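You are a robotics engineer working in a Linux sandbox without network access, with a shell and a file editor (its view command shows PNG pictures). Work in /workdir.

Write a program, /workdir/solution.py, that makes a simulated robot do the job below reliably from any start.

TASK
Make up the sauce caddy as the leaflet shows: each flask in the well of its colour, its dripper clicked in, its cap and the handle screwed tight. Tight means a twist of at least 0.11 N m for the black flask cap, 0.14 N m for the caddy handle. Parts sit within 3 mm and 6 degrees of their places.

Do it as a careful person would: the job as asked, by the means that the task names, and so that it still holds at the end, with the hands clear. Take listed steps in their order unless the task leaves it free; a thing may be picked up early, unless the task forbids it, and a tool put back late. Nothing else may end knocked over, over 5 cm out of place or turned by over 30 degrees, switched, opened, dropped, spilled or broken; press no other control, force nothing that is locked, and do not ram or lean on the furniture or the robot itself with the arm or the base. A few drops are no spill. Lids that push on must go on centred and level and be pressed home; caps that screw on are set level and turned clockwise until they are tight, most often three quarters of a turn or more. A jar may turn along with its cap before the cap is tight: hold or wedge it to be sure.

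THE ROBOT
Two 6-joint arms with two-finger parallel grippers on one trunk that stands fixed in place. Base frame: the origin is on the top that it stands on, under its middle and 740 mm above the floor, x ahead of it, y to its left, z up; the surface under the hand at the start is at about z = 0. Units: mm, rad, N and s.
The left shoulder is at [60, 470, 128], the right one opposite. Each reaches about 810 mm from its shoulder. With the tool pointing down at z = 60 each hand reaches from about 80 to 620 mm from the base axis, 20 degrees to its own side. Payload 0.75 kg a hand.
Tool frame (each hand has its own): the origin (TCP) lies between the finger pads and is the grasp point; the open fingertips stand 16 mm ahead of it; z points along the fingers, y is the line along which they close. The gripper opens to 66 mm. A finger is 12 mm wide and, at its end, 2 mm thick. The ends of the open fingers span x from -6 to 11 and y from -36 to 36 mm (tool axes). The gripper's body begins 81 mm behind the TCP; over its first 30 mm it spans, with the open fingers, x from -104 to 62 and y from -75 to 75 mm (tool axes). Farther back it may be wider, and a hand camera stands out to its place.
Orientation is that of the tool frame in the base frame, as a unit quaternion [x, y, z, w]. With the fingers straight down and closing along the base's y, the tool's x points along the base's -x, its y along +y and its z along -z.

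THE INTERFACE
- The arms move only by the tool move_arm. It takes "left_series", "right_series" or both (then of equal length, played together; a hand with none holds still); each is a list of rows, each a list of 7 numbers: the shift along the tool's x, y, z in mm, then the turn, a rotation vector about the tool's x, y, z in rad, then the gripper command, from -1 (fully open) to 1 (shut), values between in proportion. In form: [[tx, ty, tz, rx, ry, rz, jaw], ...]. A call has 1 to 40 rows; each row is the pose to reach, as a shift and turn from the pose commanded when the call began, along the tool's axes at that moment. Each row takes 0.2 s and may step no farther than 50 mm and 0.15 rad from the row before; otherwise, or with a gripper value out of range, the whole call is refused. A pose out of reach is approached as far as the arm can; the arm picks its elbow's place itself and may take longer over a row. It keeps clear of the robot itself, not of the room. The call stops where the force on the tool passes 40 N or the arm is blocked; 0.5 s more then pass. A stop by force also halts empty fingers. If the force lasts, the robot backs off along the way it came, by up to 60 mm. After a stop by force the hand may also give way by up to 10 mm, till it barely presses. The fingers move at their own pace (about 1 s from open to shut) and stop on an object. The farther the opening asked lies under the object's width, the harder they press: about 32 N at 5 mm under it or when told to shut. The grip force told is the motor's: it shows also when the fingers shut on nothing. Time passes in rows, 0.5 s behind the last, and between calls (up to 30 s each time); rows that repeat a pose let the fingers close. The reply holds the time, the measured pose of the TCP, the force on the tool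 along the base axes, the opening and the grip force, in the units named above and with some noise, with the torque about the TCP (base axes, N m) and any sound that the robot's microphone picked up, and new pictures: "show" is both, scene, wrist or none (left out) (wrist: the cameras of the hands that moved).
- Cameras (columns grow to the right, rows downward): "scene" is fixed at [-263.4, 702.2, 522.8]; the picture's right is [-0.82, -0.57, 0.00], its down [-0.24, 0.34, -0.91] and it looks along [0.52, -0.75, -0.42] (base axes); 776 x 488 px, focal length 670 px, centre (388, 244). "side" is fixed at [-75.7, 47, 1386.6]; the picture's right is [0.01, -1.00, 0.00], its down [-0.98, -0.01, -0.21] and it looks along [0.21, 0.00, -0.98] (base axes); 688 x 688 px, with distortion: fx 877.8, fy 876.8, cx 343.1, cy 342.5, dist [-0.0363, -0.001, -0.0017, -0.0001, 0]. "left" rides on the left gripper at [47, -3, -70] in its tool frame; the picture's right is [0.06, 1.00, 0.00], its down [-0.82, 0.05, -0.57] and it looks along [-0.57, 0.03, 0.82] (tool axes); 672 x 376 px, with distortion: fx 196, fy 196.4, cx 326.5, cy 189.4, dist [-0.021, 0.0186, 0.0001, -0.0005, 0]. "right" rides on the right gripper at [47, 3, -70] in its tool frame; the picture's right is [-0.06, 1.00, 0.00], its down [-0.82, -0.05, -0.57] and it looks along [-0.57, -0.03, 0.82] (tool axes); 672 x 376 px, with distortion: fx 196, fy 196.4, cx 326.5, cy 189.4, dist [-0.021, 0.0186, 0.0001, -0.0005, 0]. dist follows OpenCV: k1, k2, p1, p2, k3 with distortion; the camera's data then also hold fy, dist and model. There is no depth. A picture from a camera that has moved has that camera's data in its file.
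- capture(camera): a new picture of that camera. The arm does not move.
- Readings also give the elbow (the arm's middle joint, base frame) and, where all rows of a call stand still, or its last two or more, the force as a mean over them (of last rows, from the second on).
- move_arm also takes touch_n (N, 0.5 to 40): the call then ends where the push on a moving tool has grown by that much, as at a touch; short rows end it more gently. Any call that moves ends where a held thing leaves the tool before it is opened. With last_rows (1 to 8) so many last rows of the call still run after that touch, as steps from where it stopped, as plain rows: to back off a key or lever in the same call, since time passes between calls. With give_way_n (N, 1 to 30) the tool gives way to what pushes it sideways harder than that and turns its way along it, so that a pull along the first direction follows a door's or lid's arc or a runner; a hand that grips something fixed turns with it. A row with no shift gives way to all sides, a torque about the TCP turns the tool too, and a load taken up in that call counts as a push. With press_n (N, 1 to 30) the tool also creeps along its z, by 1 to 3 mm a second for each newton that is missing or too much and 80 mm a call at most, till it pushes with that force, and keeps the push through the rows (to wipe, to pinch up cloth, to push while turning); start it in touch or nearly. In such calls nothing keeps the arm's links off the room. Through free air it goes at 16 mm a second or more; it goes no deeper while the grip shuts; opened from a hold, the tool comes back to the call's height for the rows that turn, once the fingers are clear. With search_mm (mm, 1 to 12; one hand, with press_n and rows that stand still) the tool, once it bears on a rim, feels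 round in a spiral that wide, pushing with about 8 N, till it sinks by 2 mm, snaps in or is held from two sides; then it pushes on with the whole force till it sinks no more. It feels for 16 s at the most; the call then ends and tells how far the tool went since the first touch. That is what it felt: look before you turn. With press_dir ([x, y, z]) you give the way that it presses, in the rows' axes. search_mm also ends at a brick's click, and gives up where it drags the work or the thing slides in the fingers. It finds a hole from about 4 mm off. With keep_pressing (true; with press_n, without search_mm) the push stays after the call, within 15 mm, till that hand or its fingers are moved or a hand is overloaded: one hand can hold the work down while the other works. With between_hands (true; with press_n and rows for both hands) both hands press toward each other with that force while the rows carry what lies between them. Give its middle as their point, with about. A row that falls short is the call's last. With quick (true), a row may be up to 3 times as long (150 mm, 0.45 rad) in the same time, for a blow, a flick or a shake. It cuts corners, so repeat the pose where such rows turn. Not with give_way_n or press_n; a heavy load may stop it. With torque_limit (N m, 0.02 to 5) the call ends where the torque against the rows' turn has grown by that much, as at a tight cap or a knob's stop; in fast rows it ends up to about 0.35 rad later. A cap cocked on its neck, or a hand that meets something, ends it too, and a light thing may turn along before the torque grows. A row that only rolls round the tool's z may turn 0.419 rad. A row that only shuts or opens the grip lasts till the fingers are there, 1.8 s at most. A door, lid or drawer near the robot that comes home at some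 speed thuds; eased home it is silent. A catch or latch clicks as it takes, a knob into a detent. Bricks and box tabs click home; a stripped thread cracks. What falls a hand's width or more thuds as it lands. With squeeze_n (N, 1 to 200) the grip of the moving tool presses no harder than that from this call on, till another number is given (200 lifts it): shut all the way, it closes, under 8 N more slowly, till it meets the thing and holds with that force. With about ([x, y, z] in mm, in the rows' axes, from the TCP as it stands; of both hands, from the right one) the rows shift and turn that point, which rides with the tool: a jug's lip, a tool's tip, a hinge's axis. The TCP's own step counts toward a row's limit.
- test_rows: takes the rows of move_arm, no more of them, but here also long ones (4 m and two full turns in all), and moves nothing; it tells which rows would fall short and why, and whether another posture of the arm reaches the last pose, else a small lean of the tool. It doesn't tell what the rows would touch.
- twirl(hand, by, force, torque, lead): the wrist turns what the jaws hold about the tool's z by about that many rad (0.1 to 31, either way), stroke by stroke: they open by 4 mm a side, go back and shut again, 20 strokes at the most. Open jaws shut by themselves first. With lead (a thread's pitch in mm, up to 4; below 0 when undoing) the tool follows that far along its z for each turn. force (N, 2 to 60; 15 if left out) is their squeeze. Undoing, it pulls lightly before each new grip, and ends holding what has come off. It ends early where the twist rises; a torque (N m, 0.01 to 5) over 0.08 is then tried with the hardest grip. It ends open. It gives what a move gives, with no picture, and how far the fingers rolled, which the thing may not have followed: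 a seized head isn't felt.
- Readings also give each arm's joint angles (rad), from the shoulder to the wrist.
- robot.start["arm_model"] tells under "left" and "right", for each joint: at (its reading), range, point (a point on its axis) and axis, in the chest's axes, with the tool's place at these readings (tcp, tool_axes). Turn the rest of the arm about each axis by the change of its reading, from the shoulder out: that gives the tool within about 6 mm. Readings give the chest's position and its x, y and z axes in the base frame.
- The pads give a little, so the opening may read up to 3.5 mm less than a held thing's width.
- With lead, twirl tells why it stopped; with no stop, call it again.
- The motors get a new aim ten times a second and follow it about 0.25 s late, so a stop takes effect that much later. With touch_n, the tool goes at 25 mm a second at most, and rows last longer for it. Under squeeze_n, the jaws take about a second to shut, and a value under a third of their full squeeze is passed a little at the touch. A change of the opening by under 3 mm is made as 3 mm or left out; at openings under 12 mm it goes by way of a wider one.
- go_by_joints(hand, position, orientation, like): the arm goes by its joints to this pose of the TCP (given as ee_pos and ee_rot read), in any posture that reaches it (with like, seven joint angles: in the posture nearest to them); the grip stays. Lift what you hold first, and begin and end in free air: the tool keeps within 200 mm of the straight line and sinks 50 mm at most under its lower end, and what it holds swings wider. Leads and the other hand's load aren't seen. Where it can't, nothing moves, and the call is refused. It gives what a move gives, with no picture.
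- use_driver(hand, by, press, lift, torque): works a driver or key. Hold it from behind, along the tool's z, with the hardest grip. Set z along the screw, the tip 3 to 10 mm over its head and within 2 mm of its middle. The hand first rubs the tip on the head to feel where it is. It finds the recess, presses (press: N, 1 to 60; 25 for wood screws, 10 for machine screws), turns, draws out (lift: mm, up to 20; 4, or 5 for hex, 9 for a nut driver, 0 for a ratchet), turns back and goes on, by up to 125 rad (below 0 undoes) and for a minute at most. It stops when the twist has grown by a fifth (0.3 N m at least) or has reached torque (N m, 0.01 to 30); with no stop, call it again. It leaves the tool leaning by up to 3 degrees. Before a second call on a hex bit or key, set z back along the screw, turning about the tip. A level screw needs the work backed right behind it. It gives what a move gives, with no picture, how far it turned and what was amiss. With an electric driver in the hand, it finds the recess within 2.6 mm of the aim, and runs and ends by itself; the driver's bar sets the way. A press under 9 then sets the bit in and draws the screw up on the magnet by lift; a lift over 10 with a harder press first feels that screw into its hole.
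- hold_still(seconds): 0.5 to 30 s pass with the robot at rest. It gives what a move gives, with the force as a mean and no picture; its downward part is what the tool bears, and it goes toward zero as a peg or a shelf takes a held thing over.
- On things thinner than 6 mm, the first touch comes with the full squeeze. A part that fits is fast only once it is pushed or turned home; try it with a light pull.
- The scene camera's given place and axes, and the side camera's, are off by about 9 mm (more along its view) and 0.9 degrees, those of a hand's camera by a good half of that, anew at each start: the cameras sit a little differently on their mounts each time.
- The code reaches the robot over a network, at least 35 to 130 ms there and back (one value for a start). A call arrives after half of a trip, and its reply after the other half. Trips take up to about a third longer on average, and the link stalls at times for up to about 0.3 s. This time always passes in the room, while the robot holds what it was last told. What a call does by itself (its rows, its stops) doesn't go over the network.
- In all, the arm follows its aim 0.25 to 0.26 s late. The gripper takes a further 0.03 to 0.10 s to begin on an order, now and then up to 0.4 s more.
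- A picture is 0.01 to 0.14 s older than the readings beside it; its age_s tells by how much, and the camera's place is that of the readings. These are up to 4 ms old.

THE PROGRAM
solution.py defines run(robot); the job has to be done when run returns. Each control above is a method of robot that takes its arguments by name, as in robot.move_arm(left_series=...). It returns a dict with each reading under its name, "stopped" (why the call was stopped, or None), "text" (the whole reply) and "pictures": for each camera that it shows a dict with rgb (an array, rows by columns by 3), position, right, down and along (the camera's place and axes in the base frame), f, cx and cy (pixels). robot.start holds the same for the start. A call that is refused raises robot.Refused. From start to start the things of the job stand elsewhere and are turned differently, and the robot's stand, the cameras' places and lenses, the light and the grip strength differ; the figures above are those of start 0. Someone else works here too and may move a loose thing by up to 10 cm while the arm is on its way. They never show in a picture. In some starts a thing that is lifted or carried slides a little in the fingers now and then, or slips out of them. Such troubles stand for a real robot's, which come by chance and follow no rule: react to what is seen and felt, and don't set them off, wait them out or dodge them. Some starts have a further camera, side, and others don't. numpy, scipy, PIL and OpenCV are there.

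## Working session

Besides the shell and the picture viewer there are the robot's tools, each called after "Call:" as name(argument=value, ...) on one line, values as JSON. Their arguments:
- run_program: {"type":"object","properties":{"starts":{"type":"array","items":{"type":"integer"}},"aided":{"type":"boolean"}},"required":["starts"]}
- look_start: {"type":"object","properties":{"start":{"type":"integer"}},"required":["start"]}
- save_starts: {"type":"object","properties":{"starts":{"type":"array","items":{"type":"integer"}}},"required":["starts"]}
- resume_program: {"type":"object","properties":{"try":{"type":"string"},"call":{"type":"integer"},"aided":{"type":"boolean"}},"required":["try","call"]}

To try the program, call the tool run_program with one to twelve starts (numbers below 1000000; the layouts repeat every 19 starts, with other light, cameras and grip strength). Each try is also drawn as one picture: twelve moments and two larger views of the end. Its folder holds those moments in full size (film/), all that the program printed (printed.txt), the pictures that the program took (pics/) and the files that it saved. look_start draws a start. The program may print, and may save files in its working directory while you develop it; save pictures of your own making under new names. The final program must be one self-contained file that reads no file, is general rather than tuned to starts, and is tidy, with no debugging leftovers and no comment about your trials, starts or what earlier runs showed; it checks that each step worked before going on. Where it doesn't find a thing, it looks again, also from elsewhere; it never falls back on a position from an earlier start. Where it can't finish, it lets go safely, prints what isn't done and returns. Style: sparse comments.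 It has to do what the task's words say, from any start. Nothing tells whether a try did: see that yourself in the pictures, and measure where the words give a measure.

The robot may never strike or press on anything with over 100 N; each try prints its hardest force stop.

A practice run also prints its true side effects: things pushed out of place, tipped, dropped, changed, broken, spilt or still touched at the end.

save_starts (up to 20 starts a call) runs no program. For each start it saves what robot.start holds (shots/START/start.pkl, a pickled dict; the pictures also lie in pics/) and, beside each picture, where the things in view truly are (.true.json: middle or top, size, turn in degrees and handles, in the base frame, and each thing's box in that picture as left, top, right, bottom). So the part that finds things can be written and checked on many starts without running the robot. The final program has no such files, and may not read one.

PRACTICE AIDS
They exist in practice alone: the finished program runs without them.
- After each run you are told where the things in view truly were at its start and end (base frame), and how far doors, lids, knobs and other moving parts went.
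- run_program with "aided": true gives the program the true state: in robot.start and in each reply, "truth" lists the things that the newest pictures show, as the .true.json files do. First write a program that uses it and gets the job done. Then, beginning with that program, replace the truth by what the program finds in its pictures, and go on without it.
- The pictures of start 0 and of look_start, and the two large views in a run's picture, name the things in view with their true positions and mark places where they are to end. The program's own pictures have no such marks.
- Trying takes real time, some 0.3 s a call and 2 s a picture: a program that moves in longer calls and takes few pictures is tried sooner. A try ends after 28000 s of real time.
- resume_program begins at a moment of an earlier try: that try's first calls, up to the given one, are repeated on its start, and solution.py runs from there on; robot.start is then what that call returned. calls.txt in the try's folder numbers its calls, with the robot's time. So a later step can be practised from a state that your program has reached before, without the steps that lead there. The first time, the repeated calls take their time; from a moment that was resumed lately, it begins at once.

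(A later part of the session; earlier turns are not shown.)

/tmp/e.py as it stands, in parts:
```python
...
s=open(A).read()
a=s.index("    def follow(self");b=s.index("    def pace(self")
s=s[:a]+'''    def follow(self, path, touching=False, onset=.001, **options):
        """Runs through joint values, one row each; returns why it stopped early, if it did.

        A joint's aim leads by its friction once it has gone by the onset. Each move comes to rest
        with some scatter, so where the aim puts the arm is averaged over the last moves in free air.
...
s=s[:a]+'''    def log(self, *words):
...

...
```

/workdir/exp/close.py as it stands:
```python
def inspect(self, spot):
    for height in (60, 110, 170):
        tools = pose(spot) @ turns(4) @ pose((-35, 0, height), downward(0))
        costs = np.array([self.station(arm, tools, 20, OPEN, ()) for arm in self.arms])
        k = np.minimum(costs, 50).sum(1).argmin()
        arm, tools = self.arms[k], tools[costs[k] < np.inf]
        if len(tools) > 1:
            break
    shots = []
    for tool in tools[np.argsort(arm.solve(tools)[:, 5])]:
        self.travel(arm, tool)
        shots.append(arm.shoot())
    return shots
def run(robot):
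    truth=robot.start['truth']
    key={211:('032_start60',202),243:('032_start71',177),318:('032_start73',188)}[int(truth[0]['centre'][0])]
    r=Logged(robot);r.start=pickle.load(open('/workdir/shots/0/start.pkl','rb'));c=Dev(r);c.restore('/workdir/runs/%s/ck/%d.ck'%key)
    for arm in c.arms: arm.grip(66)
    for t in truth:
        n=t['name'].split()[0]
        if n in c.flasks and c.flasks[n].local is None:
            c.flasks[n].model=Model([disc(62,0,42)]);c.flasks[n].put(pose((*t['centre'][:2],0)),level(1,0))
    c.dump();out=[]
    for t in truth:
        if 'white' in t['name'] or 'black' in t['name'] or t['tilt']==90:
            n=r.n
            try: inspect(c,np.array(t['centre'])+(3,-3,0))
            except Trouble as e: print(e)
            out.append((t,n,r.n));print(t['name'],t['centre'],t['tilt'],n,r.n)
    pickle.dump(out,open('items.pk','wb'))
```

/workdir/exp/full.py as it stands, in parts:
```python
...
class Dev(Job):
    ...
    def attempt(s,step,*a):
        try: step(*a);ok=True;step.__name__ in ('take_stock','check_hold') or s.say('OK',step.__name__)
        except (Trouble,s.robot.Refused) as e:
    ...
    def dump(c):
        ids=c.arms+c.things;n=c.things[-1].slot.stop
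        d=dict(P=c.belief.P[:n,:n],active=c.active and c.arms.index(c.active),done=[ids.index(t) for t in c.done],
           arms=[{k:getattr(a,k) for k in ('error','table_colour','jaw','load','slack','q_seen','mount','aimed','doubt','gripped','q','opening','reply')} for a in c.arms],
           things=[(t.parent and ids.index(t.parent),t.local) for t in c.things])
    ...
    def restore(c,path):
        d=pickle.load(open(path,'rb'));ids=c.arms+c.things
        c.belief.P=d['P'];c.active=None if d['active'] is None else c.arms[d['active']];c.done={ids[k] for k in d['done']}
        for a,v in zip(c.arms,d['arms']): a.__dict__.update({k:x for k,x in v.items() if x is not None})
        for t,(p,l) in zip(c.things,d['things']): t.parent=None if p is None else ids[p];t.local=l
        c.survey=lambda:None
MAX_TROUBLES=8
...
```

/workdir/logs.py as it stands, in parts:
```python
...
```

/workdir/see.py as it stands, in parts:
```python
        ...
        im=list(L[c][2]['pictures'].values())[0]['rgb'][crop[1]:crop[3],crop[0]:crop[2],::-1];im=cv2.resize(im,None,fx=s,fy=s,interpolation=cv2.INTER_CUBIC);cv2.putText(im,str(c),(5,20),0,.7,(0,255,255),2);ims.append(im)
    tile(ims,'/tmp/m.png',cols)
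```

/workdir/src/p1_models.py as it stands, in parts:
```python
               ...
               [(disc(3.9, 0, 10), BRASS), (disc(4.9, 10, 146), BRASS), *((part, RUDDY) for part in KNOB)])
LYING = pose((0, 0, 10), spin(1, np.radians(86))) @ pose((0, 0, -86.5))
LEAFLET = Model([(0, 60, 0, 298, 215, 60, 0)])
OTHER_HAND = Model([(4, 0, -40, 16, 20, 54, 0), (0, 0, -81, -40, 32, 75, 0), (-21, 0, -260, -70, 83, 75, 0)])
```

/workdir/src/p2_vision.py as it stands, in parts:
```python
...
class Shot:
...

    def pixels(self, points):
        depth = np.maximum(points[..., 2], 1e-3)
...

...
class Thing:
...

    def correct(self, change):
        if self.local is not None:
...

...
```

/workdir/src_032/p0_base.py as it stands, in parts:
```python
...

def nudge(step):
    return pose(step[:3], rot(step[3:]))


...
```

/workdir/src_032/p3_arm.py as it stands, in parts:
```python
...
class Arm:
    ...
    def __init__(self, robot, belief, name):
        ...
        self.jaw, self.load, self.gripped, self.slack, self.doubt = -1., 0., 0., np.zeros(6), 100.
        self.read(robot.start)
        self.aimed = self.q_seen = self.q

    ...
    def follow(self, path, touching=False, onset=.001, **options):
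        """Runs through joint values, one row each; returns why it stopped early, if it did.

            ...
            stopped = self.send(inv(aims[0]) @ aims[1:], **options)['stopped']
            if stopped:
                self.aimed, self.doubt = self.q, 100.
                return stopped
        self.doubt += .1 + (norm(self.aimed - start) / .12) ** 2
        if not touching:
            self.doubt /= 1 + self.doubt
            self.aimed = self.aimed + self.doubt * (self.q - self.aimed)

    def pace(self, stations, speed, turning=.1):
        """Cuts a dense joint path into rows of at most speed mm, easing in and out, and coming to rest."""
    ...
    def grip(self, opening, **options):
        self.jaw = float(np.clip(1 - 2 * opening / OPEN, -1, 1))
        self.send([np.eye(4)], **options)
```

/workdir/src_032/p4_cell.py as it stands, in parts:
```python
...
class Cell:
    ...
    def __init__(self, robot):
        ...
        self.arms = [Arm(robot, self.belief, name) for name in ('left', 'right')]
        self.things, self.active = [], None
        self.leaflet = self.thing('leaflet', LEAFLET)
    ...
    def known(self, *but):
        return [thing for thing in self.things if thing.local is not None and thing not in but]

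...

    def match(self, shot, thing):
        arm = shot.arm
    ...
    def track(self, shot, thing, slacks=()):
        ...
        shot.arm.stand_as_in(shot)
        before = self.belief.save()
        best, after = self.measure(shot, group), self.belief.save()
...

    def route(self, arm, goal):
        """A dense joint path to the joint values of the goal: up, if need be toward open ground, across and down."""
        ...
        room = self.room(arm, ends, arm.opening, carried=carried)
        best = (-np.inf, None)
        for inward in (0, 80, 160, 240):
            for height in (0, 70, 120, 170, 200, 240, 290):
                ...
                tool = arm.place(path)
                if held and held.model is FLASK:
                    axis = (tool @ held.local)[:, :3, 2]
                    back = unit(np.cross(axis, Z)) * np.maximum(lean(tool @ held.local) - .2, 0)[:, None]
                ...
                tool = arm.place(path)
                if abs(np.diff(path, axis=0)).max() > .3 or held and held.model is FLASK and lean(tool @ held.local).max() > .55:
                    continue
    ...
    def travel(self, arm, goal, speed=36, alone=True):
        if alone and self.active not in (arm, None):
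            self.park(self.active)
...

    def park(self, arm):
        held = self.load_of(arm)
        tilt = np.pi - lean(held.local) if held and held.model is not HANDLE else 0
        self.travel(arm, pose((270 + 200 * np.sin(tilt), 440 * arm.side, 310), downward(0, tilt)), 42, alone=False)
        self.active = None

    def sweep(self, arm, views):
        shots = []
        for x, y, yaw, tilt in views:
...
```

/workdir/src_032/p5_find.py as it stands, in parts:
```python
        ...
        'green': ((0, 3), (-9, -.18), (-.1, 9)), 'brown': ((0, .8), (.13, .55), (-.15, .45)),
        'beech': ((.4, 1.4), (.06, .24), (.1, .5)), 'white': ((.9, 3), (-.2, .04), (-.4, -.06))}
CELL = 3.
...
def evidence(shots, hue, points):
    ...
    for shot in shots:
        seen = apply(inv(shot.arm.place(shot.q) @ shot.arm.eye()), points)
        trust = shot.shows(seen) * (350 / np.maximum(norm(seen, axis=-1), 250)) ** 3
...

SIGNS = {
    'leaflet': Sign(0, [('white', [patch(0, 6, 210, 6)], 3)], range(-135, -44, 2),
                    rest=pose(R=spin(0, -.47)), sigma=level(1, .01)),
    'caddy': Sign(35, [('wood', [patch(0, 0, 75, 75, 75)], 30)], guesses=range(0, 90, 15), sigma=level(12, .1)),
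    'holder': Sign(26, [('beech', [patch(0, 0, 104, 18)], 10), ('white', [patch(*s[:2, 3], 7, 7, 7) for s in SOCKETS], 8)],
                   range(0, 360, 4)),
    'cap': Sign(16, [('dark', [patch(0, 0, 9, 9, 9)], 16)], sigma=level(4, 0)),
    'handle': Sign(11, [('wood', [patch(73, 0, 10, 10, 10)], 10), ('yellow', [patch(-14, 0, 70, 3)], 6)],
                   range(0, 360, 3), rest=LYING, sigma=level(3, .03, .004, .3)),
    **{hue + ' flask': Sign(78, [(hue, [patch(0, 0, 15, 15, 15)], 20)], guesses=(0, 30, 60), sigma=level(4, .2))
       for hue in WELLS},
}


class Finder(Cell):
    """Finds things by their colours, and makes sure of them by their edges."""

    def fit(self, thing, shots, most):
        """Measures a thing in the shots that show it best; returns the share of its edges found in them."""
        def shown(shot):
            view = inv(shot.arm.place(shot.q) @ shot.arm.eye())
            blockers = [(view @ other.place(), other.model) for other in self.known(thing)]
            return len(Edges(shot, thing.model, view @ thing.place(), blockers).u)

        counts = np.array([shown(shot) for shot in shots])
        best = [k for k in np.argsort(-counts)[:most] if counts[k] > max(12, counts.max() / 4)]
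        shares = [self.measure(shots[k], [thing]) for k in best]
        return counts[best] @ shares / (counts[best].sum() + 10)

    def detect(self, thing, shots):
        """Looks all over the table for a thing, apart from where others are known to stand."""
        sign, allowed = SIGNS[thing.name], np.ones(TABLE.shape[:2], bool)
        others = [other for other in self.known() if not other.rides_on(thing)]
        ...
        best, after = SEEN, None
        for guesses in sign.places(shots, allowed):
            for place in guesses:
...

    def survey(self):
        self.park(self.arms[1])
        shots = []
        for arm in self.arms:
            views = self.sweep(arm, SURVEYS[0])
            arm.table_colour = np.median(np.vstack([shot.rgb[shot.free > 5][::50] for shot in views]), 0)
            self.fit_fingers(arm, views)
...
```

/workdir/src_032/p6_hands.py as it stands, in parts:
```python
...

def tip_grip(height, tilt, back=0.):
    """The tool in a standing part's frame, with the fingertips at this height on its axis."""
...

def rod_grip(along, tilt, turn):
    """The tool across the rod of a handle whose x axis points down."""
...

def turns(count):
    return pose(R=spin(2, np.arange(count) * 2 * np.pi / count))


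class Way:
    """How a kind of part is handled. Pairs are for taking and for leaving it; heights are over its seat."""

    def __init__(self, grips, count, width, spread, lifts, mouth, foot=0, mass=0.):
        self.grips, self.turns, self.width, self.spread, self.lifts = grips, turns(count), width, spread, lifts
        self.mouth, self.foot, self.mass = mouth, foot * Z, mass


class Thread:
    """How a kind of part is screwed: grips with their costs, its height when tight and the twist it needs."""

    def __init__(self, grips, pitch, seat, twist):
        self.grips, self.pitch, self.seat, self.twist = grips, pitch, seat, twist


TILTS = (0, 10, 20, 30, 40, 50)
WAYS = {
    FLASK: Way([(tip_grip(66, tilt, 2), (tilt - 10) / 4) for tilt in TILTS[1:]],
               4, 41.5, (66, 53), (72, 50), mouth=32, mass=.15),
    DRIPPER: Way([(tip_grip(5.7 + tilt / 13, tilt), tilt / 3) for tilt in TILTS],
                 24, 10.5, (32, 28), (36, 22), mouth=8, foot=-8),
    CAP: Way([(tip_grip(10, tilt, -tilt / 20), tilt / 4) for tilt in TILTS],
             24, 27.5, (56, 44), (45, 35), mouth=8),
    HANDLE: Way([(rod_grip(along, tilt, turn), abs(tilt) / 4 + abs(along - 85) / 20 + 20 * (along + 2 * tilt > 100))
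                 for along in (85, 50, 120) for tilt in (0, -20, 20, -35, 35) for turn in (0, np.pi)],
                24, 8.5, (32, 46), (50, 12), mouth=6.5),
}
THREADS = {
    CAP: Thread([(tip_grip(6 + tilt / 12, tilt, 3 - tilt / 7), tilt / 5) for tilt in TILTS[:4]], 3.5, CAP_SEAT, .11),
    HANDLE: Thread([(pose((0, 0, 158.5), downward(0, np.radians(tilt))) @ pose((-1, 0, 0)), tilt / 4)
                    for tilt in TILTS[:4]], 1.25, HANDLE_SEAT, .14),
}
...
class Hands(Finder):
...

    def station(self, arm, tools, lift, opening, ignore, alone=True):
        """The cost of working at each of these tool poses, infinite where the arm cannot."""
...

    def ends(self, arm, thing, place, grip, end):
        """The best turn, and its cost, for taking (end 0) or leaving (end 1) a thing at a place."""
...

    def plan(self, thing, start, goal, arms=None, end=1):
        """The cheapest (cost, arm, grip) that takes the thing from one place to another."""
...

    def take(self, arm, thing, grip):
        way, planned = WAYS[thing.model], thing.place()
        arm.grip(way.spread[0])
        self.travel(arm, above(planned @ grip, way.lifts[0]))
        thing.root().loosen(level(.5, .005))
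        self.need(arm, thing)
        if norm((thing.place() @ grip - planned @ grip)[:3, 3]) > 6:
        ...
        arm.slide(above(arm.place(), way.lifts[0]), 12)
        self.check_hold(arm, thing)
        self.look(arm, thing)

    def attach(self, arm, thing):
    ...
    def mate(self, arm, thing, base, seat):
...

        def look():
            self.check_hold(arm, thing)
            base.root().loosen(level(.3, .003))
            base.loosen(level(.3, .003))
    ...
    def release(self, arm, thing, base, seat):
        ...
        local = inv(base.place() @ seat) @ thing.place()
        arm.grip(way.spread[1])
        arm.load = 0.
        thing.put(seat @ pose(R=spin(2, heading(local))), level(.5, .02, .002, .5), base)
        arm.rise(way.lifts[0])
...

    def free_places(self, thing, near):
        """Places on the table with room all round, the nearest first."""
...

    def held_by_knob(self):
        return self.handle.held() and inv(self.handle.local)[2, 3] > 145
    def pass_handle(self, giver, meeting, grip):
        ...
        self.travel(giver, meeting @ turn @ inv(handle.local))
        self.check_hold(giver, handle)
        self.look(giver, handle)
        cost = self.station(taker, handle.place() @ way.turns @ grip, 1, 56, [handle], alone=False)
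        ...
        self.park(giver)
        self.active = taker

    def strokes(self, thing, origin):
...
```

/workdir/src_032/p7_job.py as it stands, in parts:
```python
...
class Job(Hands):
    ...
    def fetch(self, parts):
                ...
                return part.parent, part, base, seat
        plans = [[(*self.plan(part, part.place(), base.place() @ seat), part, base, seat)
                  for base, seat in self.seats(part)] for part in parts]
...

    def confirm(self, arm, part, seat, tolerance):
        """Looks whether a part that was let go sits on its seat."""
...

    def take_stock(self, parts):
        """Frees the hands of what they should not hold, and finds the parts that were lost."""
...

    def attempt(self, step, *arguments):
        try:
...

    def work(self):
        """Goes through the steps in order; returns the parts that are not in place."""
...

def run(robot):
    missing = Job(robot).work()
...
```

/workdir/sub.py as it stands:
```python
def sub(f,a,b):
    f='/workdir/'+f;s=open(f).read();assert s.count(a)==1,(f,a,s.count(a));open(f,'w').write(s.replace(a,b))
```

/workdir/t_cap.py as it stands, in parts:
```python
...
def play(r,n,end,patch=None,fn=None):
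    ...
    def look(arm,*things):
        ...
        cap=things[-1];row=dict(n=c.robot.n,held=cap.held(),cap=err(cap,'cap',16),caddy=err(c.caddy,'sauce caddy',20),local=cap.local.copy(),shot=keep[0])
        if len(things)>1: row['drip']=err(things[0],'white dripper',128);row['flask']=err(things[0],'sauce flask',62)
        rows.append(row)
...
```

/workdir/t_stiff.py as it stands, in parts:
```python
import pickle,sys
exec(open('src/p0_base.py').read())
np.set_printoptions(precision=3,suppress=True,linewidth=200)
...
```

```bash
cd /workdir && cat >> cl.py <<'E'
def surveys():
    for run,call in (('032_start71',177),('032_start60',202),('032_start73',188)):
        g,c,L=load(run,call);shots=[]
        for n,k,o in L[call+1:]:
            if n=='capture':
                arm=c.arms[k['camera']=='right'];arm.opening=66.;shots.append(g['Shot'](arm,o['pictures'][arm.name]))
        yield g,c,L[-1][2]['truth'],shots
E
cat > tmp.py <<'E'
from cl import *
from see import tile
import cv2,time,sys
np.set_printoptions(precision=1,suppress=True,linewidth=200)
ims=[]
for g,c,truth,shots in surveys():
    globals().update({k:g[k] for k in 'pose spin level lean apply turns evidence TABLE Z HUES Sign patch norm'.split()})
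    HUES['pale']=((.5, 3), (-.2, .1), (-.5, -.07))
    for z in (9,37):
        e=evidence(shots[14:],'pale',TABLE+z*Z)[40:220,40:260];im=cv2.resize(np.dstack([e*255]*3).astype(np.uint8),None,fx=3,fy=3)
        for t in truth:
            if 'white' in t['name']: cv2.circle(im,(int(t['centre'][1]+570-120),int(t['centre'][0]+130-120)),22,(0,0,255) if t['centre'][2]<20 else (0,255,0),1)
        ims.append(cv2.resize(im,None,fx=.7,fy=.7))
    # upright hypothesis on lying caps
    th=next(d for d in c.caps if d.local is None);b=c.belief.save()
    for t in truth:
        if 'black' in t['name']:
            th.put(pose((t['centre'][0]-3,t['centre'][1],0)),level(4,0));print(t['tilt'],'%.2f'%c.fit(th,shots[14:],5),end=' | ');c.belief.load(b)
    for t in truth:
        if 'sauce flask' in t['name'] and t['tilt']>5:
            f=c.flasks[t['name'].split()[0]];c.say_find=lambda t,p,s:print('%.2f'%s,end=' ');print(c.detect(f,shots[14:]),end=' | ');c.belief.load(b)
    print()
tile([ims[i] for i in (0,2,4,1,3,5)],'/tmp/m.png',3)
E
python tmp.py
```

```text
0 0.93 | 180 0.94 | 88 0.38 | 180 0.94 | 0.34 0.32 0.36 0.25 0.31 0.25 0.30 0.33 0.34 0.26 0.28 0.19 0.38 0.34 0.36 False | 0.30 0.35 0.29 0.28 0.33 0.24 0.28 0.26 0.29 0.35 0.35 0.21 0.22 0.36 0.24 False | 0.32 0.35 0.33 0.25 0.27 0.24 0.12 0.12 0.08 0.03 0.23 0.11 0.11 0.09 0.10 False | 
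126 0.57 | 88 0.51 | 0 0.89 | 0 0.64 | 0.37 0.33 0.37 0.35 0.38 0.29 0.31 0.29 0.30 0.25 0.21 0.23 0.39 0.26 0.40 False | 0.41 0.35 0.42 0.39 0.29 0.32 0.28 0.30 0.27 0.13 0.20 0.12 0.36 0.31 0.27 False | 0.40 0.42 0.38 0.11 0.10 0.12 0.09 0.13 0.11 0.05 0.11 0.11 0.11 0.10 0.12 False | 
0 0.92 | 88 0.36 | 0 0.91 | 0 0.76 | 0.24 0.25 0.27 0.39 0.35 0.30 0.29 0.25 0.26 0.35 0.30 0.31 0.18 0.33 0.24 False | 
```

View /tmp/m.png

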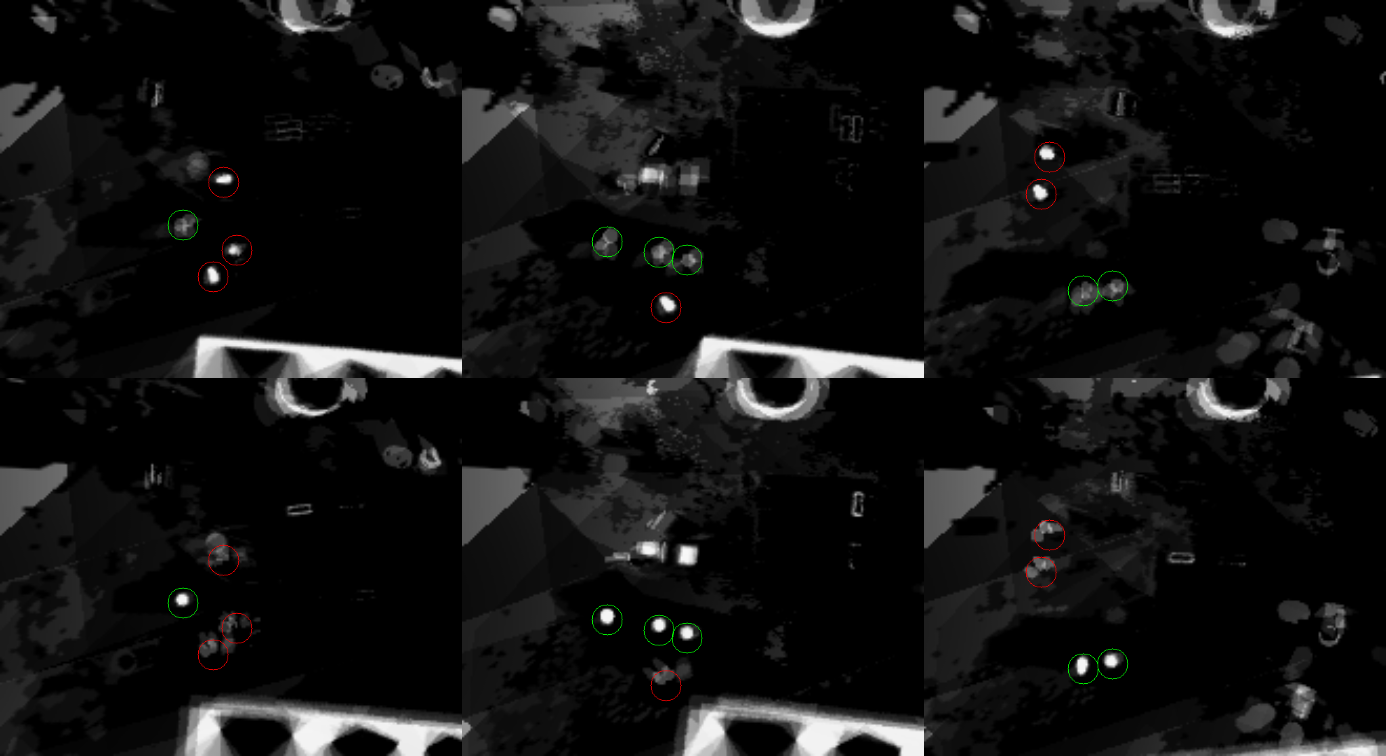

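```bash
cd /workdir && cat > ed1.py <<'E'
from sub import sub
import re
def between(f,a,b,new):
    f='/workdir/'+f;s=open(f).read();assert s.count(a)==1,(a,s.count(a));i=s.index(a);j=s.index(b,i) if b else len(s);open(f,'w').write(s[:i]+new+s[j:]);return s[i:j]
# ---- arm
f='src/p3_arm.py'
sub(f,"        self.read(robot.start)\n","        self.parked = False\n        self.read(robot.start)\n")
sub(f,"    def correct(self, change):","""    def slipped(self):
        return self.gripped and (abs(self.opening - self.gripped) > 3 or 'left the tool' in self.reply['text'])

    def correct(self, change):""")
sub(f,"""returns why it stopped early, if it did.""","""only a move in touch may stop early, and returns why.""")
sub(f,"""            if stopped:
                self.aimed, self.doubt = self.q, 100.
                return stopped
""","""            if stopped:
                self.aimed, self.doubt = self.q, 100.
            if self.slipped():
                raise Trouble('something has slipped out of the %s hand' % self.name)
            if stopped and not touching:
                raise Trouble('the %s arm was %s' % (self.name, stopped))
            if stopped:
                return stopped
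""")
sub(f,"""        self.jaw = float(np.clip(1 - 2 * opening / OPEN, -1, 1))
""","""        self.jaw, self.gripped, self.load = float(np.clip(1 - 2 * opening / OPEN, -1, 1)), 0., 0.
""")
# ---- cell
f='src/p4_cell.py'
sub(f,"self.things, self.active = [], None","self.things, self.sought = [], None")
sub(f,"if thing.local is not None and thing not in but]","""if thing.root().local is not None and thing not in but]

    def clearance(self, points, thing):
        \"\"\"The distance from each point to all that does not ride on the thing.\"\"\"
        return np.min([distance(other.model.solids, apply(inv(other.place()), points)) for other in self.known()
                       if not other.rides_on(thing)] + [distance(FIXTURES.solids, points)], 0)""")
sub(f,"    def match(self, shot, thing):","""    def free_arms(self):
        return [arm for arm in self.arms if not self.load_of(arm)]

    def match(self, shot, thing):""")
station=between('src/p6_hands.py',"    def station(","    def ends(","")
sub(f,"    def route(self, arm, goal):",station+"    def route(self, arm, goal):")
sub(f,"""        best = (-np.inf, None)
        for inward""","""        upright = held and held.model is FLASK and lean(arm.place(ends) @ held.local).max() < .5
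        best = (-np.inf, None)
        for inward""")
sub(f,"                if held and held.model is FLASK:\n","                if upright:\n")
sub(f," or held and held.model is FLASK and lean(tool"," or upright and lean(tool")
between(f,"        if alone and self.active not in","    def park(","""        if alone:
            self.park(self.other(arm))
        arm.parked = False
        arm.follow(arm.pace(self.route(arm, arm.solve(goal)), speed))

""")
between(f,"    def park(","    def sweep(","""    def park(self, arm):
        if not arm.parked:
            held = self.load_of(arm)
            tilt = np.pi - lean(held.local) if held and held.model is FLASK else 0
            self.travel(arm, pose((270 + 200 * np.sin(tilt), 440 * arm.side, 310), downward(0, tilt)), 42, alone=False)
            arm.parked = True

""")
# ---- find
f='src/p5_find.py'
sub(f,"(-.4, -.06))}","(-.4, -.06)),\n        'pale': ((.5, 3), (-.2, .1), (-.5, -.07))}")
between(f,"SIGNS = {","class Finder",'''SIGNS = {
    'leaflet': [Sign(0, [('white', [patch(0, 6, 210, 6)], 3)], range(-135, -44, 2),
                     rest=pose(R=spin(0, -.47)), sigma=level(1, .01))],
    'caddy': [Sign(35, [('wood', [patch(0, 0, 75, 75, 75)], 30)], guesses=range(0, 90, 15), sigma=level(12, .1))],
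    'holder': [Sign(26, [('beech', [patch(0, 0, 104, 18)], 10), ('white', [patch(*s[:2, 3], 7, 7, 7) for s in SOCKETS], 8)],
                    range(0, 360, 4))],
    'cap': [Sign(16, [('dark', [patch(0, 0, 9, 9, 9)], 16)], sigma=level(4, 0))],
    'handle': [Sign(11, [('wood', [patch(73, 0, 10, 10, 10)], 10), ('yellow', [patch(-14, 0, 70, 3)], 6)],
                    range(0, 360, 3), rest=LYING[HANDLE], sigma=level(3, .03, .004, .3))],
    **{hue + ' flask': [Sign(78, [(hue, [patch(0, 0, 15, 15, 15)], 20)], guesses=(0, 30, 60), sigma=level(4, .2)),
                        Sign(30, [(hue, [patch(0, 0, 42, 18)], 8)], range(0, 180, 5), (0, 180), LYING[FLASK], level(6, .1))]
       for hue in WELLS},
}
# Small parts may come to rest anyhow: their hue, their radius and the turns from which to fit them.
TUMBLING = {CAP: ('dark', 11, [np.eye(4), *turns(8) @ tipped(90), tipped(180)]),
            DRIPPER: ('pale', 6, [np.eye(4), *turns(8) @ tipped(65), *turns(8) @ tipped(115)])}


def mouth_fits(cap, shots):
    """Whether the end of a cap that faces the cameras is pitch black just if it is the mouth."""
    votes = 0
    for shot in shots:
        place = shot.view() @ cap.place()
        facing = unit(inv(place)[:3, 3] - CAP.middle)[2]
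        end = sample(shot.image(1), shot.pixels(apply(place, 2 * CAP.middle * (facing > 0)))).mean()
        votes += facing ** 3 * np.sign(end - .12)
    return votes > 0


''')
sub(f,"inv(shot.arm.place(shot.q) @ shot.arm.eye()), points)","shot.view(), points)")
sub(f,"view = inv(shot.arm.place(shot.q) @ shot.arm.eye())","view = shot.view()")
sub('src/p2_vision.py',"    def pixels(self, points):","""    def view(self):
        return inv(self.arm.place(self.q) @ self.arm.eye())

    def pixels(self, points):""")
between(f,"        sign, allowed = SIGNS","        before = self.belief.save()","        allowed = self.clearance(TABLE + 10 * Z, thing) > 0\n")
sub(f,"for guesses in sign.places(shots, allowed):","for sign, guesses in ((sign, guesses) for sign in SIGNS[thing.name] for guesses in sign.places(shots, allowed)):")
between(f,"    def survey(self):",None,'''    def inspect(self, spot):
        """Close shots of a spot from several sides."""
        for height in (60, 110, 170):
            tools = pose(spot) @ turns(4) @ pose((-35, 0, height), downward(0))
            costs = {arm: self.station(arm, tools, 20, OPEN, ()) for arm in self.free_arms()}
            arm = min(costs, key=lambda arm: np.minimum(costs[arm], 50).sum())
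            tools, shots = tools[costs[arm] < np.inf], []
            if len(tools) > 1:
                arm.grip(OPEN)
                for tool in tools[np.argsort(arm.solve(tools)[:, 5])]:
                    self.travel(arm, tool)
                    shots.append(arm.shoot())
                return shots

    def blobs(self, thing, shots, near):
        """The likeliest middles of a small part, on the table or on something low."""
        hue, radius, _ = TUMBLING[thing.model]
        offsets = np.moveaxis(np.mgrid[-320:321:4, -320:321:4, 1:62:4], 0, -1)
        points = offsets + near * (1, 1, 0)
        seen = evidence(shots, hue, points)
        score = ndimage.gaussian_filter(seen, radius / 8) - ndimage.gaussian_filter(seen, radius / 2)
        score /= 1 + (norm(offsets, axis=-1) / 400) ** 2
        points, score = points[score > .15], score[score > .15]
        for _ in range(12):
            if len(points):
                spot = points[score.argmax()]
                if self.clearance(spot, thing) > 0:
                    yield spot
                apart = norm(points - spot, axis=1) > 3 * radius
                points, score = points[apart], score[apart]

    def search(self, thing, shots, near):
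        """Finds a small part, however it lies, by going close to what may be it."""
        for spot in list(self.blobs(thing, shots, near))[:4]:
            close = self.inspect(spot)
            before = self.belief.save()
            best, after = 0.66, None
            for turn in TUMBLING[thing.model][2] if close else ():
                thing.put(pose(spot) @ turn @ pose(-thing.model.middle), level(2.5, .2, .15, 2.5))
                self.fit(thing, close, 4)
                share = self.fit(thing, close, 4)
                self.say_find(thing, thing.local, share)
                if share > best and (thing.model is not CAP or mouth_fits(thing, close)):
                    best, after = share, self.belief.save()
                self.belief.load(before)
            if after:
                self.belief.load(after)
                return True
        return False

    def survey(self):
        shots = []
        for arm in self.arms:
            views = self.sweep(arm, SURVEYS[0])
            arm.table_colour = np.median(np.vstack([shot.rgb[shot.free > 5][::50] for shot in views]), 0)
            self.fit_fingers(arm, views)
            shots += views
        if self.study(shots):
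            self.find_again()
        for dripper, socket in zip(self.drippers, SOCKETS):
            dripper.put(socket, level(.3, .001), self.holder)

    def study(self, shots):
        """Checks or finds all that stands on the table, and the part that is sought; returns what is missing.

        The caddy comes first, since the sight of it straightens out both arms.
        """
        if self.leaflet.local is None:
            if self.detect(self.caddy, shots):
                self.fit(self.caddy, shots, len(shots))
            self.detect(self.leaflet, shots)
        lost = [thing for thing in self.things if thing.model.outlines and not thing.parent
                and (thing.name in SIGNS if thing.local is None else self.fit(thing, shots, 4) < SEEN)]
        if self.sought not in (None, self.caddy) and self.sought.root() not in lost:
            lost.append(self.sought)
        old = {thing: (thing.parent, thing.local, thing.place()) for thing in lost}
        for thing in lost:
            thing.parent = thing.local = None
        small = [thing for thing in lost if thing.model in TUMBLING and old[thing][2] is not None]
        missing = [thing for thing in lost if thing not in small and not self.detect(thing, shots)]
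        for thing in missing:
            thing.parent, thing.local, _ = old[thing]
        missing += [thing for thing in small if not self.search(thing, shots, old[thing][2][:3, 3])]
        for thing in missing:
            thing.parent, thing.local, _ = old[thing]
        if self.sought and not any(self.sought.rides_on(thing) for thing in missing):
            self.sought = None
        return missing

    def find_again(self):
        """Looks the table over afresh, and also from elsewhere while something is still sought."""
        shots = []
        for views in SURVEYS[::-1]:
            shots += [shot for arm in self.free_arms() for shot in self.sweep(arm, views)]
            unknown = [thing for thing in self.study(shots) if thing.local is None]
            if not unknown and not self.sought:
                return
        thing, self.sought = self.sought or unknown[0], None
        raise Trouble('the %s cannot be found' % thing.name)


''')
sub(f,"""        return counts[best] @ shares""","""        for arm in self.arms:
            arm.read(arm.reply)
        return counts[best] @ shares""")
# ---- base / models
between('src/p6_hands.py',"def turns(count):","class Way","")
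sub('src/p0_base.py',"def nudge(step):","""def turns(count):
    return pose(R=spin(2, np.arange(count) * 2 * np.pi / count))


def tipped(degrees):
    return pose(R=spin(1, np.radians(degrees)))


def nudge(step):""")
sub('src/p1_models.py',"LYING = pose((0, 0, 10), spin(1, np.radians(86))) @ pose((0, 0, -86.5))\n","""LYING = {model: pose(Z * height) @ tipped(tilt) @ pose(-Z * along) for model, height, tilt, along in
         ((HANDLE, 10, 86, 86.5), (FLASK, 21, 90, 45), (CAP, 14.3, 88, 16), (DRIPPER, 11.2, 63, 4))}
""")
E
python ed1.py && sed -n '/^def between/,/^# ---- arm/p' ed1.py | head -2 >> sub.py && cat sub.py
```

```text
def sub(f,a,b):
    f='/workdir/'+f;s=open(f).read();assert s.count(a)==1,(f,a,s.count(a));open(f,'w').write(s.replace(a,b))
def between(f,a,b,new):
    f='/workdir/'+f;s=open(f).read();assert s.count(a)==1,(a,s.count(a));i=s.index(a);j=s.index(b,i) if b else len(s);open(f,'w').write(s[:i]+new+s[j:]);return s[i:j]
```

```bash
cd /workdir && cat > ed2.py <<'E'
from sub import sub,between
f='src/p6_hands.py'
between(f,"def tip_grip(","def rod_grip",'''def tip_grip(height, tilt, back=0., beyond=0.):
    """The tool in a standing part's frame, with the fingertips at this height on its axis."""
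    return pose((0, 0, height), downward(0, np.radians(tilt))) @ pose((back - 4, 0, beyond - 16))


''')
between(f,"class Way:","class Thread",'''class Way:
    """How a kind of part is handled.

    Grips come with their costs; spare ones serve only to lay the part anew, in one of its rests on the table.
    Pairs are for taking and for leaving it; heights are over its seat.
    """

    def __init__(self, grips, spares, rests, count, width, spread, lifts, mouth, foot=0, mass=0.):
        self.grips, self.spares, self.rests = grips, [(grip, 12) for grip in spares], rests
        self.turns, self.width, self.spread, self.lifts = turns(count), width, spread, lifts
        self.mouth, self.foot, self.mass = mouth, foot * Z, mass


''')
between(f,"WAYS = {","THREADS = {",'''WAYS = {
    FLASK: Way([(tip_grip(66, tilt, 2), (tilt - 10) / 4) for tilt in TILTS[1:]],
               [tip_grip(58, tilt, beyond=6) for tilt in (-40, 50, -90, 90)],
               [np.eye(4), *turns(8) @ LYING[FLASK]], 4, 41.5, (66, 53), (72, 50), mouth=32, mass=.15),
    DRIPPER: Way([(tip_grip(5.7 + tilt / 13, tilt), tilt / 3) for tilt in TILTS],
                 [tip_grip(4.5 + abs(tilt) / 15, tilt, beyond=2) for tilt in (-40, -65, 75, -90, 90)],
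                 [pose(8 * Z), *turns(8) @ LYING[DRIPPER]], 24, 10.5, (32, 28), (36, 22), mouth=8, foot=-8),
    CAP: Way([(tip_grip(10, tilt, -tilt / 20), tilt / 4) for tilt in TILTS],
             [tip_grip(17, tilt, beyond=5) for tilt in (-40, 50, -90, 90, -130, 140)],
             [np.eye(4), *turns(8) @ LYING[CAP]], 24, 27.5, (56, 44), (45, 35), mouth=8),
    HANDLE: Way([(rod_grip(along, tilt, turn), abs(tilt) / 4 + abs(along - 85) / 20 + 20 * (along + 2 * tilt > 100))
                 for along in (85, 50, 120) for tilt in (0, -20, 20, -35, 35) for turn in (0, np.pi)],
                [], turns(8) @ LYING[HANDLE], 24, 8.5, (32, 46), (50, 12), mouth=6.5),
}
''')
between(f,"    def plan(","    def take(",'''    def plan(self, thing, start, goal, arms=None):
        """The cheapest (cost, arm, grip) that takes the thing from a place to its goal."""
        best = (np.inf, None, None)
        for grip, cost in WAYS[thing.model].grips:
            for arm in arms or self.arms:
                if cost < best[0]:
                    turn, taking = self.ends(arm, thing, start, grip, 0)
                    total = cost + taking + (self.ends(arm, thing, goal, grip, 1)[1] if taking < np.inf else 0)
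                    if total < best[0]:
                        best = (total, arm, turn @ grip)
        return best

    def need(self, arm, thing, *others):
        """Looks at a thing that must be in its place."""
        if thing in self.look(arm, thing, *others) and self.look(arm, thing):
            self.sought = thing
            raise Trouble('the %s is not where it was' % thing.name)

''')
sub(f,"""            arm.grip(way.spread[0])
            arm.rise(way.lifts[0])
            thing.root().loosen(level(3, .05))
""","""            self.sought = thing
""")
sub(f,"""12)
        self.check_hold(arm, thing)
""","""12)
""")
sub(f,"""        def look():
            self.check_hold(arm, thing)
""","""        def look():
""")
sub(f,"""                self.check_hold(arm, thing)
""","")
sub(f,"""        arm.grip(way.spread[1])
        arm.load = 0.
""","""        arm.grip(way.spread[1])
""")
sub(f,"""        self.check_hold(giver, handle)
""","")
sub(f,"""        self.active = taker
""","")
between(f,"    def free_places(","    def held_by_knob",'''    def free_places(self, thing, count):
        """For each of a thing's rests, so many places on the table with room all round."""
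        grid = np.array([(x, y, 0) for x in range(140, 441, 50) for y in range(-350, 351, 50)], float)
        found = []
        for rest in WAYS[thing.model].rests:
            places = pose(grid) @ rest
            gap = self.clearance(apply(places, skin(thing.model)[::5, :3]), thing).min(1)
            cost = norm(grid - (270, thing.place()[1, 3] / 4, 0), axis=1) - 2 * np.minimum(gap, 80)
            found += [places[k] for k in np.argsort(cost) if gap[k] > 32][:count * (1 if lean(rest) else 3)]
        return found

    def set_down(self, arm, thing, places, costs=0):
        """Leaves the held thing at the cheapest of the places."""
        way = WAYS[thing.model]
        slant = tipped(-15 * (thing is self.handle and self.held_by_knob()))
        options = [self.ends(arm, thing, place @ slant, inv(thing.local), 0) for place in places]
        costs = costs + np.array([cost for _, cost in options])
        if costs.min(initial=np.inf) == np.inf:
            raise Trouble('there is no place to put the %s down' % thing.name)
        place, (turn, _) = places[costs.argmin()], options[costs.argmin()]
        self.travel(arm, above(place @ slant @ turn @ inv(thing.local), 25))
        self.look(arm, thing)
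        goal = place @ slant @ turn @ inv(thing.local)
        arm.slide(above(goal, 7), 8)
        arm.slide(above(goal, -2.5), 4, touching=True)
        arm.grip(way.spread[0])
        thing.put(place @ turn, level(2.5, .08))
        arm.rise(way.lifts[0])
        self.need(arm, thing)

    def relay(self, thing, goal, arms=None):
        """Lays a thing anew on the table, as the first hop of its cheapest way to a goal that one of the arms is to reach."""
        way, places = WAYS[thing.model], [thing.place(), *self.free_places(thing, 5)]
        holds = [(arm, grip, cost) for arm in self.arms for grip, cost in way.grips + way.spares]
        ends = np.array([[self.ends(arm, thing, place, grip, 0)[1] + cost / 2 for arm, grip, cost in holds] for place in places])
        hops = 15 + (ends[:, None] + ends).min(-1)
        onward = np.array([np.inf] + [2 * self.plan(thing, place, goal, arms)[0] for place in places[1:]])
        for _ in range(2):
            onward[1:] = np.minimum(onward, (hops + onward).min(1))[1:]
        best = (hops[0] + onward).argmin()
        if best == 0:
            raise Trouble('the %s is out of reach' % thing.name)
        arm, grip, _ = holds[(ends[0] + ends[best]).argmin()]
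        self.say('relay', thing.name, np.degrees(lean(places[0])), arm.name, 180 - np.degrees(lean(grip)), places[best][:3, 2:].T.ravel(), hops[0, best], onward[best])
        self.take(arm, thing, self.ends(arm, thing, places[0], grip, 0)[0] @ grip)
        self.set_down(arm, thing, places, onward)

''')
f='src/p7_job.py'
between(f,"        plans = [[","    def confirm(",'''        for _ in range(5):
            plans = [[(*self.plan(part, part.place(), base.place() @ seat), part, base, seat)
                      for base, seat in self.seats(part)] for part in parts]
            costs = np.array([[min(plan[0], 1e3) for plan in row] for row in plans])
            pairs = zip(*linear_sum_assignment(costs ** 2)) if costs.shape[1] > 1 else ((k, 0) for k in range(len(parts)))
            _, arm, grip, part, base, seat = max((plans[i][k] for i, k in pairs), key=lambda plan: plan[0] if plan[1] else -1)
            self.say('fetch', part.name, base.name, _, arm and (arm.name, 180 - np.degrees(lean(grip))))
            if arm:
                self.take(arm, part, grip)
                return arm, part, base, seat
            self.relay(part, base.place() @ seat)
        raise Trouble('there is no grip that gets the %s to its place' % part.name)

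''')
between(f,"    def take_stock(","    def attempt(",'''    def take_stock(self):
        """After a trouble: frees the hands of what they do not rightly hold, and looks the table over."""
        for arm in self.arms:
            if arm.slipped():
                self.let_go(arm, self.load_of(arm))
            if not self.load_of(arm) and not arm.parked:
                if arm.jaw == 1:
                    arm.grip(max(arm.opening, 12) + 22)
                arm.rise(60)
        self.find_again()

    def let_go(self, arm, part):
        """A part that has slipped rests on what is below it, even if the fingers have caught its top."""
        spot, turn = part.place()[:3, 3] * (1, 1, 0), spin(2, heading(part.place()))
        part.put(pose(spot, turn), level(5, .1))
        self.sought, arm.gripped = part, 0.
        for base, seat in self.seats(part):
            if norm((base.place() @ seat)[:2, 3] - spot[:2]) < 5:
                part.put(seat, level(.5, .02), base)
        if arm.opening > 3:
            arm.slide(above(arm.place(), -4), 4, touching=True)

    def tidy_up(self):
        """Puts down whatever a hand still holds."""
        for arm in self.arms:
            if self.load_of(arm):
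                self.set_down(arm, self.load_of(arm), self.free_places(self.load_of(arm), 12))

''')
between(f,"    def work(self):","def run(",'''    def carry_out(self, step, parts):
        """Repeats a step until all its parts are in place; whether that came about."""
        failures = 0
        while failures < 8 and not self.done.issuperset(parts):
            failures = 0 if self.attempt(step, [part for part in parts if part not in self.done]) else failures + 1
            if failures:
                self.attempt(self.take_stock)
            if failures in (2, 4, 6) and not self.attempt(self.tidy_up):
                self.attempt(self.take_stock)
        return self.done.issuperset(parts)

    def work(self):
        """Goes through the steps in order; returns the parts that are not in place."""
        steps = [(self.place_flask, list(self.flasks.values())), (self.click_dripper, self.drippers),
                 (self.screw_cap, self.caps), (self.screw_handle, [self.handle])]
        surveyed = any(self.attempt(self.survey) for _ in range(2))
        if surveyed and not all(self.carry_out(step, parts) for step, parts in steps):
            self.attempt(self.tidy_up)
        for arm in self.arms:
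            self.attempt(self.park, arm)
        return [part.name for _, parts in steps for part in parts if part not in self.done or not part.rides_on(self.caddy)]


''')
f='exp/full.py'
sub(f,"active=c.active and c.arms.index(c.active),","sought=c.sought and ids.index(c.sought),")
sub(f,"'opening','reply')","'opening','reply','parked')")
sub(f,"c.active=None if d['active'] is None else c.arms[d['active']]","c.sought=d.get('sought') and ids[d['sought']]")
sub(f,"step.__name__ in ('take_stock','check_hold') or ","")
sub(f,"        c.survey=lambda:None","        for a in c.free_arms(): a.gripped=0.\n        c.survey=lambda:None")
E
python ed2.py && python build.py exp/full.py && grep -n "check_hold\|\.active\|LYING" solution.py
cat > tmp.py <<'E'
from cl import *
import time
np.set_printoptions(precision=1,suppress=True,linewidth=200)
for g,c,truth,shots in surveys():
    globals().update({k:g[k] for k in 'pose spin level lean apply turns evidence TABLE Z HUES Sign patch norm'.split()})
    for t in truth:
        if 'sauce flask' in t['name'] and t['tilt']>5:
            f=c.flasks[t['name'].split()[0]];c.say_find=lambda t,p,s:lean(p)>1 and print('%.2f'%s,end=' ');t0=time.time();ok=c.detect(f,shots[14:]);print(t['centre'],t['yaw'],ok and (apply(f.local,(0,0,62)),np.degrees(np.arctan2(*f.local[1::-1,2])).round()),'%.0fs'%(time.time()-t0))
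    for th,nm in ((c.caps[0],'black'),(c.drippers[0],'white')):
        T=np.array([t['centre'] for t in truth if nm in t['name']]);t0=time.time()
        print(nm,[(s-T[norm(T-s,axis=1).argmin()]).round().tolist() for s in c.blobs(th,shots[14:],T[0]+(50,-60,0))],'%.0fs'%(time.time()-t0))
E
/usr/bin/time -v python tmp.py 2>&1 | grep -v "^\s[A-LN-Z]"
```

```text
259:LYING = {model: pose(Z * height) @ tipped(tilt) @ pose(-Z * along) for model, height, tilt, along in
1027:                    range(0, 360, 3), rest=LYING[HANDLE], sigma=level(3, .03, .004, .3))],
1029:                        Sign(30, [(hue, [patch(0, 0, 42, 18)], 8)], range(0, 180, 5), (0, 180), LYING[FLASK], level(6, .1))]
1238:               [np.eye(4), *turns(8) @ LYING[FLASK]], 4, 41.5, (66, 53), (72, 50), mouth=32, mass=.15),
1241:                 [pose(8 * Z), *turns(8) @ LYING[DRIPPER]], 24, 10.5, (32, 28), (36, 22), mouth=8, foot=-8),
1244:             [np.eye(4), *turns(8) @ LYING[CAP]], 24, 27.5, (56, 44), (45, 35), mouth=8),
1247:                [], turns(8) @ LYING[HANDLE], 24, 8.5, (32, 46), (50, 12), mouth=6.5),
bash: line 344: /usr/bin/time: No such file or directory
```

```bash
cd /workdir && echo "import resource;print(resource.getrusage(0).ru_maxrss/1e3)" >> tmp.py; python tmp.py
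```

```text
0.75 0.57 [260.0, 341.0, 21.0] -56.0 (array([256.06, 341.48,  21.01]), np.float64(125.0)) 3s
0.84 0.62 [262.0, 265.0, 21.0] 36.0 (array([257.51, 264.89,  21.  ]), np.float64(126.0)) 4s
0.85 0.59 [154.0, 351.0, 21.0] -18.0 (array([150.82, 351.04,  21.  ]), np.float64(71.0)) 4s
black [[-6.0, 0.0, -7.0], [-4.0, -4.0, -3.0], [-7.0, -1.0, 1.0], [-5.0, 5.0, 3.0], [128.0, 24.0, 25.0], [-2.0, -8.0, 25.0], [124.0, -28.0, 21.0], [-15.0, -5.0, 33.0], [-12.0, -8.0, 29.0], [-1.0, -19.0, 35.0], [3.0, -23.0, -13.0]] 1s
white [[-4.0, -2.0, 4.0], [-6.0, -3.0, 3.0], [-2.0, -8.0, 4.0], [-5.0, 3.0, 4.0], [96.0, 50.0, 0.0], [96.0, 70.0, 4.0], [88.0, 38.0, 12.0], [92.0, 22.0, 4.0], [96.0, 94.0, 4.0]] 1s
0.61 0.75 [248.0, -133.0, 21.0] -96.0 (array([ 240.8 , -133.18,   21.  ]), np.float64(-95.0)) 4s
0.76 0.56 [311.0, 255.0, 21.0] 162.0 (array([301.42, 256.15,  21.01]), np.float64(162.0)) 3s
0.61 0.78 [110.0, 263.0, 21.0] -175.0 (array([100.63, 263.15,  21.  ]), np.float64(-174.0)) 2s
black [[-13.0, 5.0, 3.0], [-9.0, -2.0, -7.0], [-14.0, -4.0, 5.0], [-1.0, -6.0, 45.0], [-2.0, -8.0, 29.0], [250.0, 216.0, 21.0], [39.0, 113.0, 7.0], [246.0, 168.0, 17.0], [-22.0, 4.0, 41.0], [39.0, -86.0, 17.0], [-9.0, -7.0, 35.0]] 1s
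white [[-6.0, 0.0, -1.0], [-6.0, 2.0, 4.0], [-4.0, -2.0, -5.0], [-12.0, 2.0, 11.0], [54.0, 122.0, 4.0], [-115.0, 48.0, 15.0], [58.0, 142.0, 0.0]] 1s
0.85 0.62 [274.0, 254.0, 21.0] -89.0 (array([269.08, 253.03,  21.  ]), np.float64(90.0)) 3s
black [[-6.0, 0.0, 1.0], [-5.0, 2.0, -1.0], [-10.0, -8.0, 33.0], [250.0, 72.0, 25.0], [-7.0, -9.0, 29.0], [258.0, 16.0, 21.0], [2.0, 3.0, -3.0], [230.0, 52.0, 45.0], [14.0, -1.0, 33.0], [238.0, 4.0, 45.0]] 1s
white [[-6.0, -4.0, 3.0], [-9.0, -2.0, 0.0], [-3.0, -2.0, 4.0], [-6.0, -6.0, 5.0], [170.0, 44.0, -17.0], [174.0, 20.0, -17.0], [170.0, 64.0, -21.0]] 1s
517.048
```

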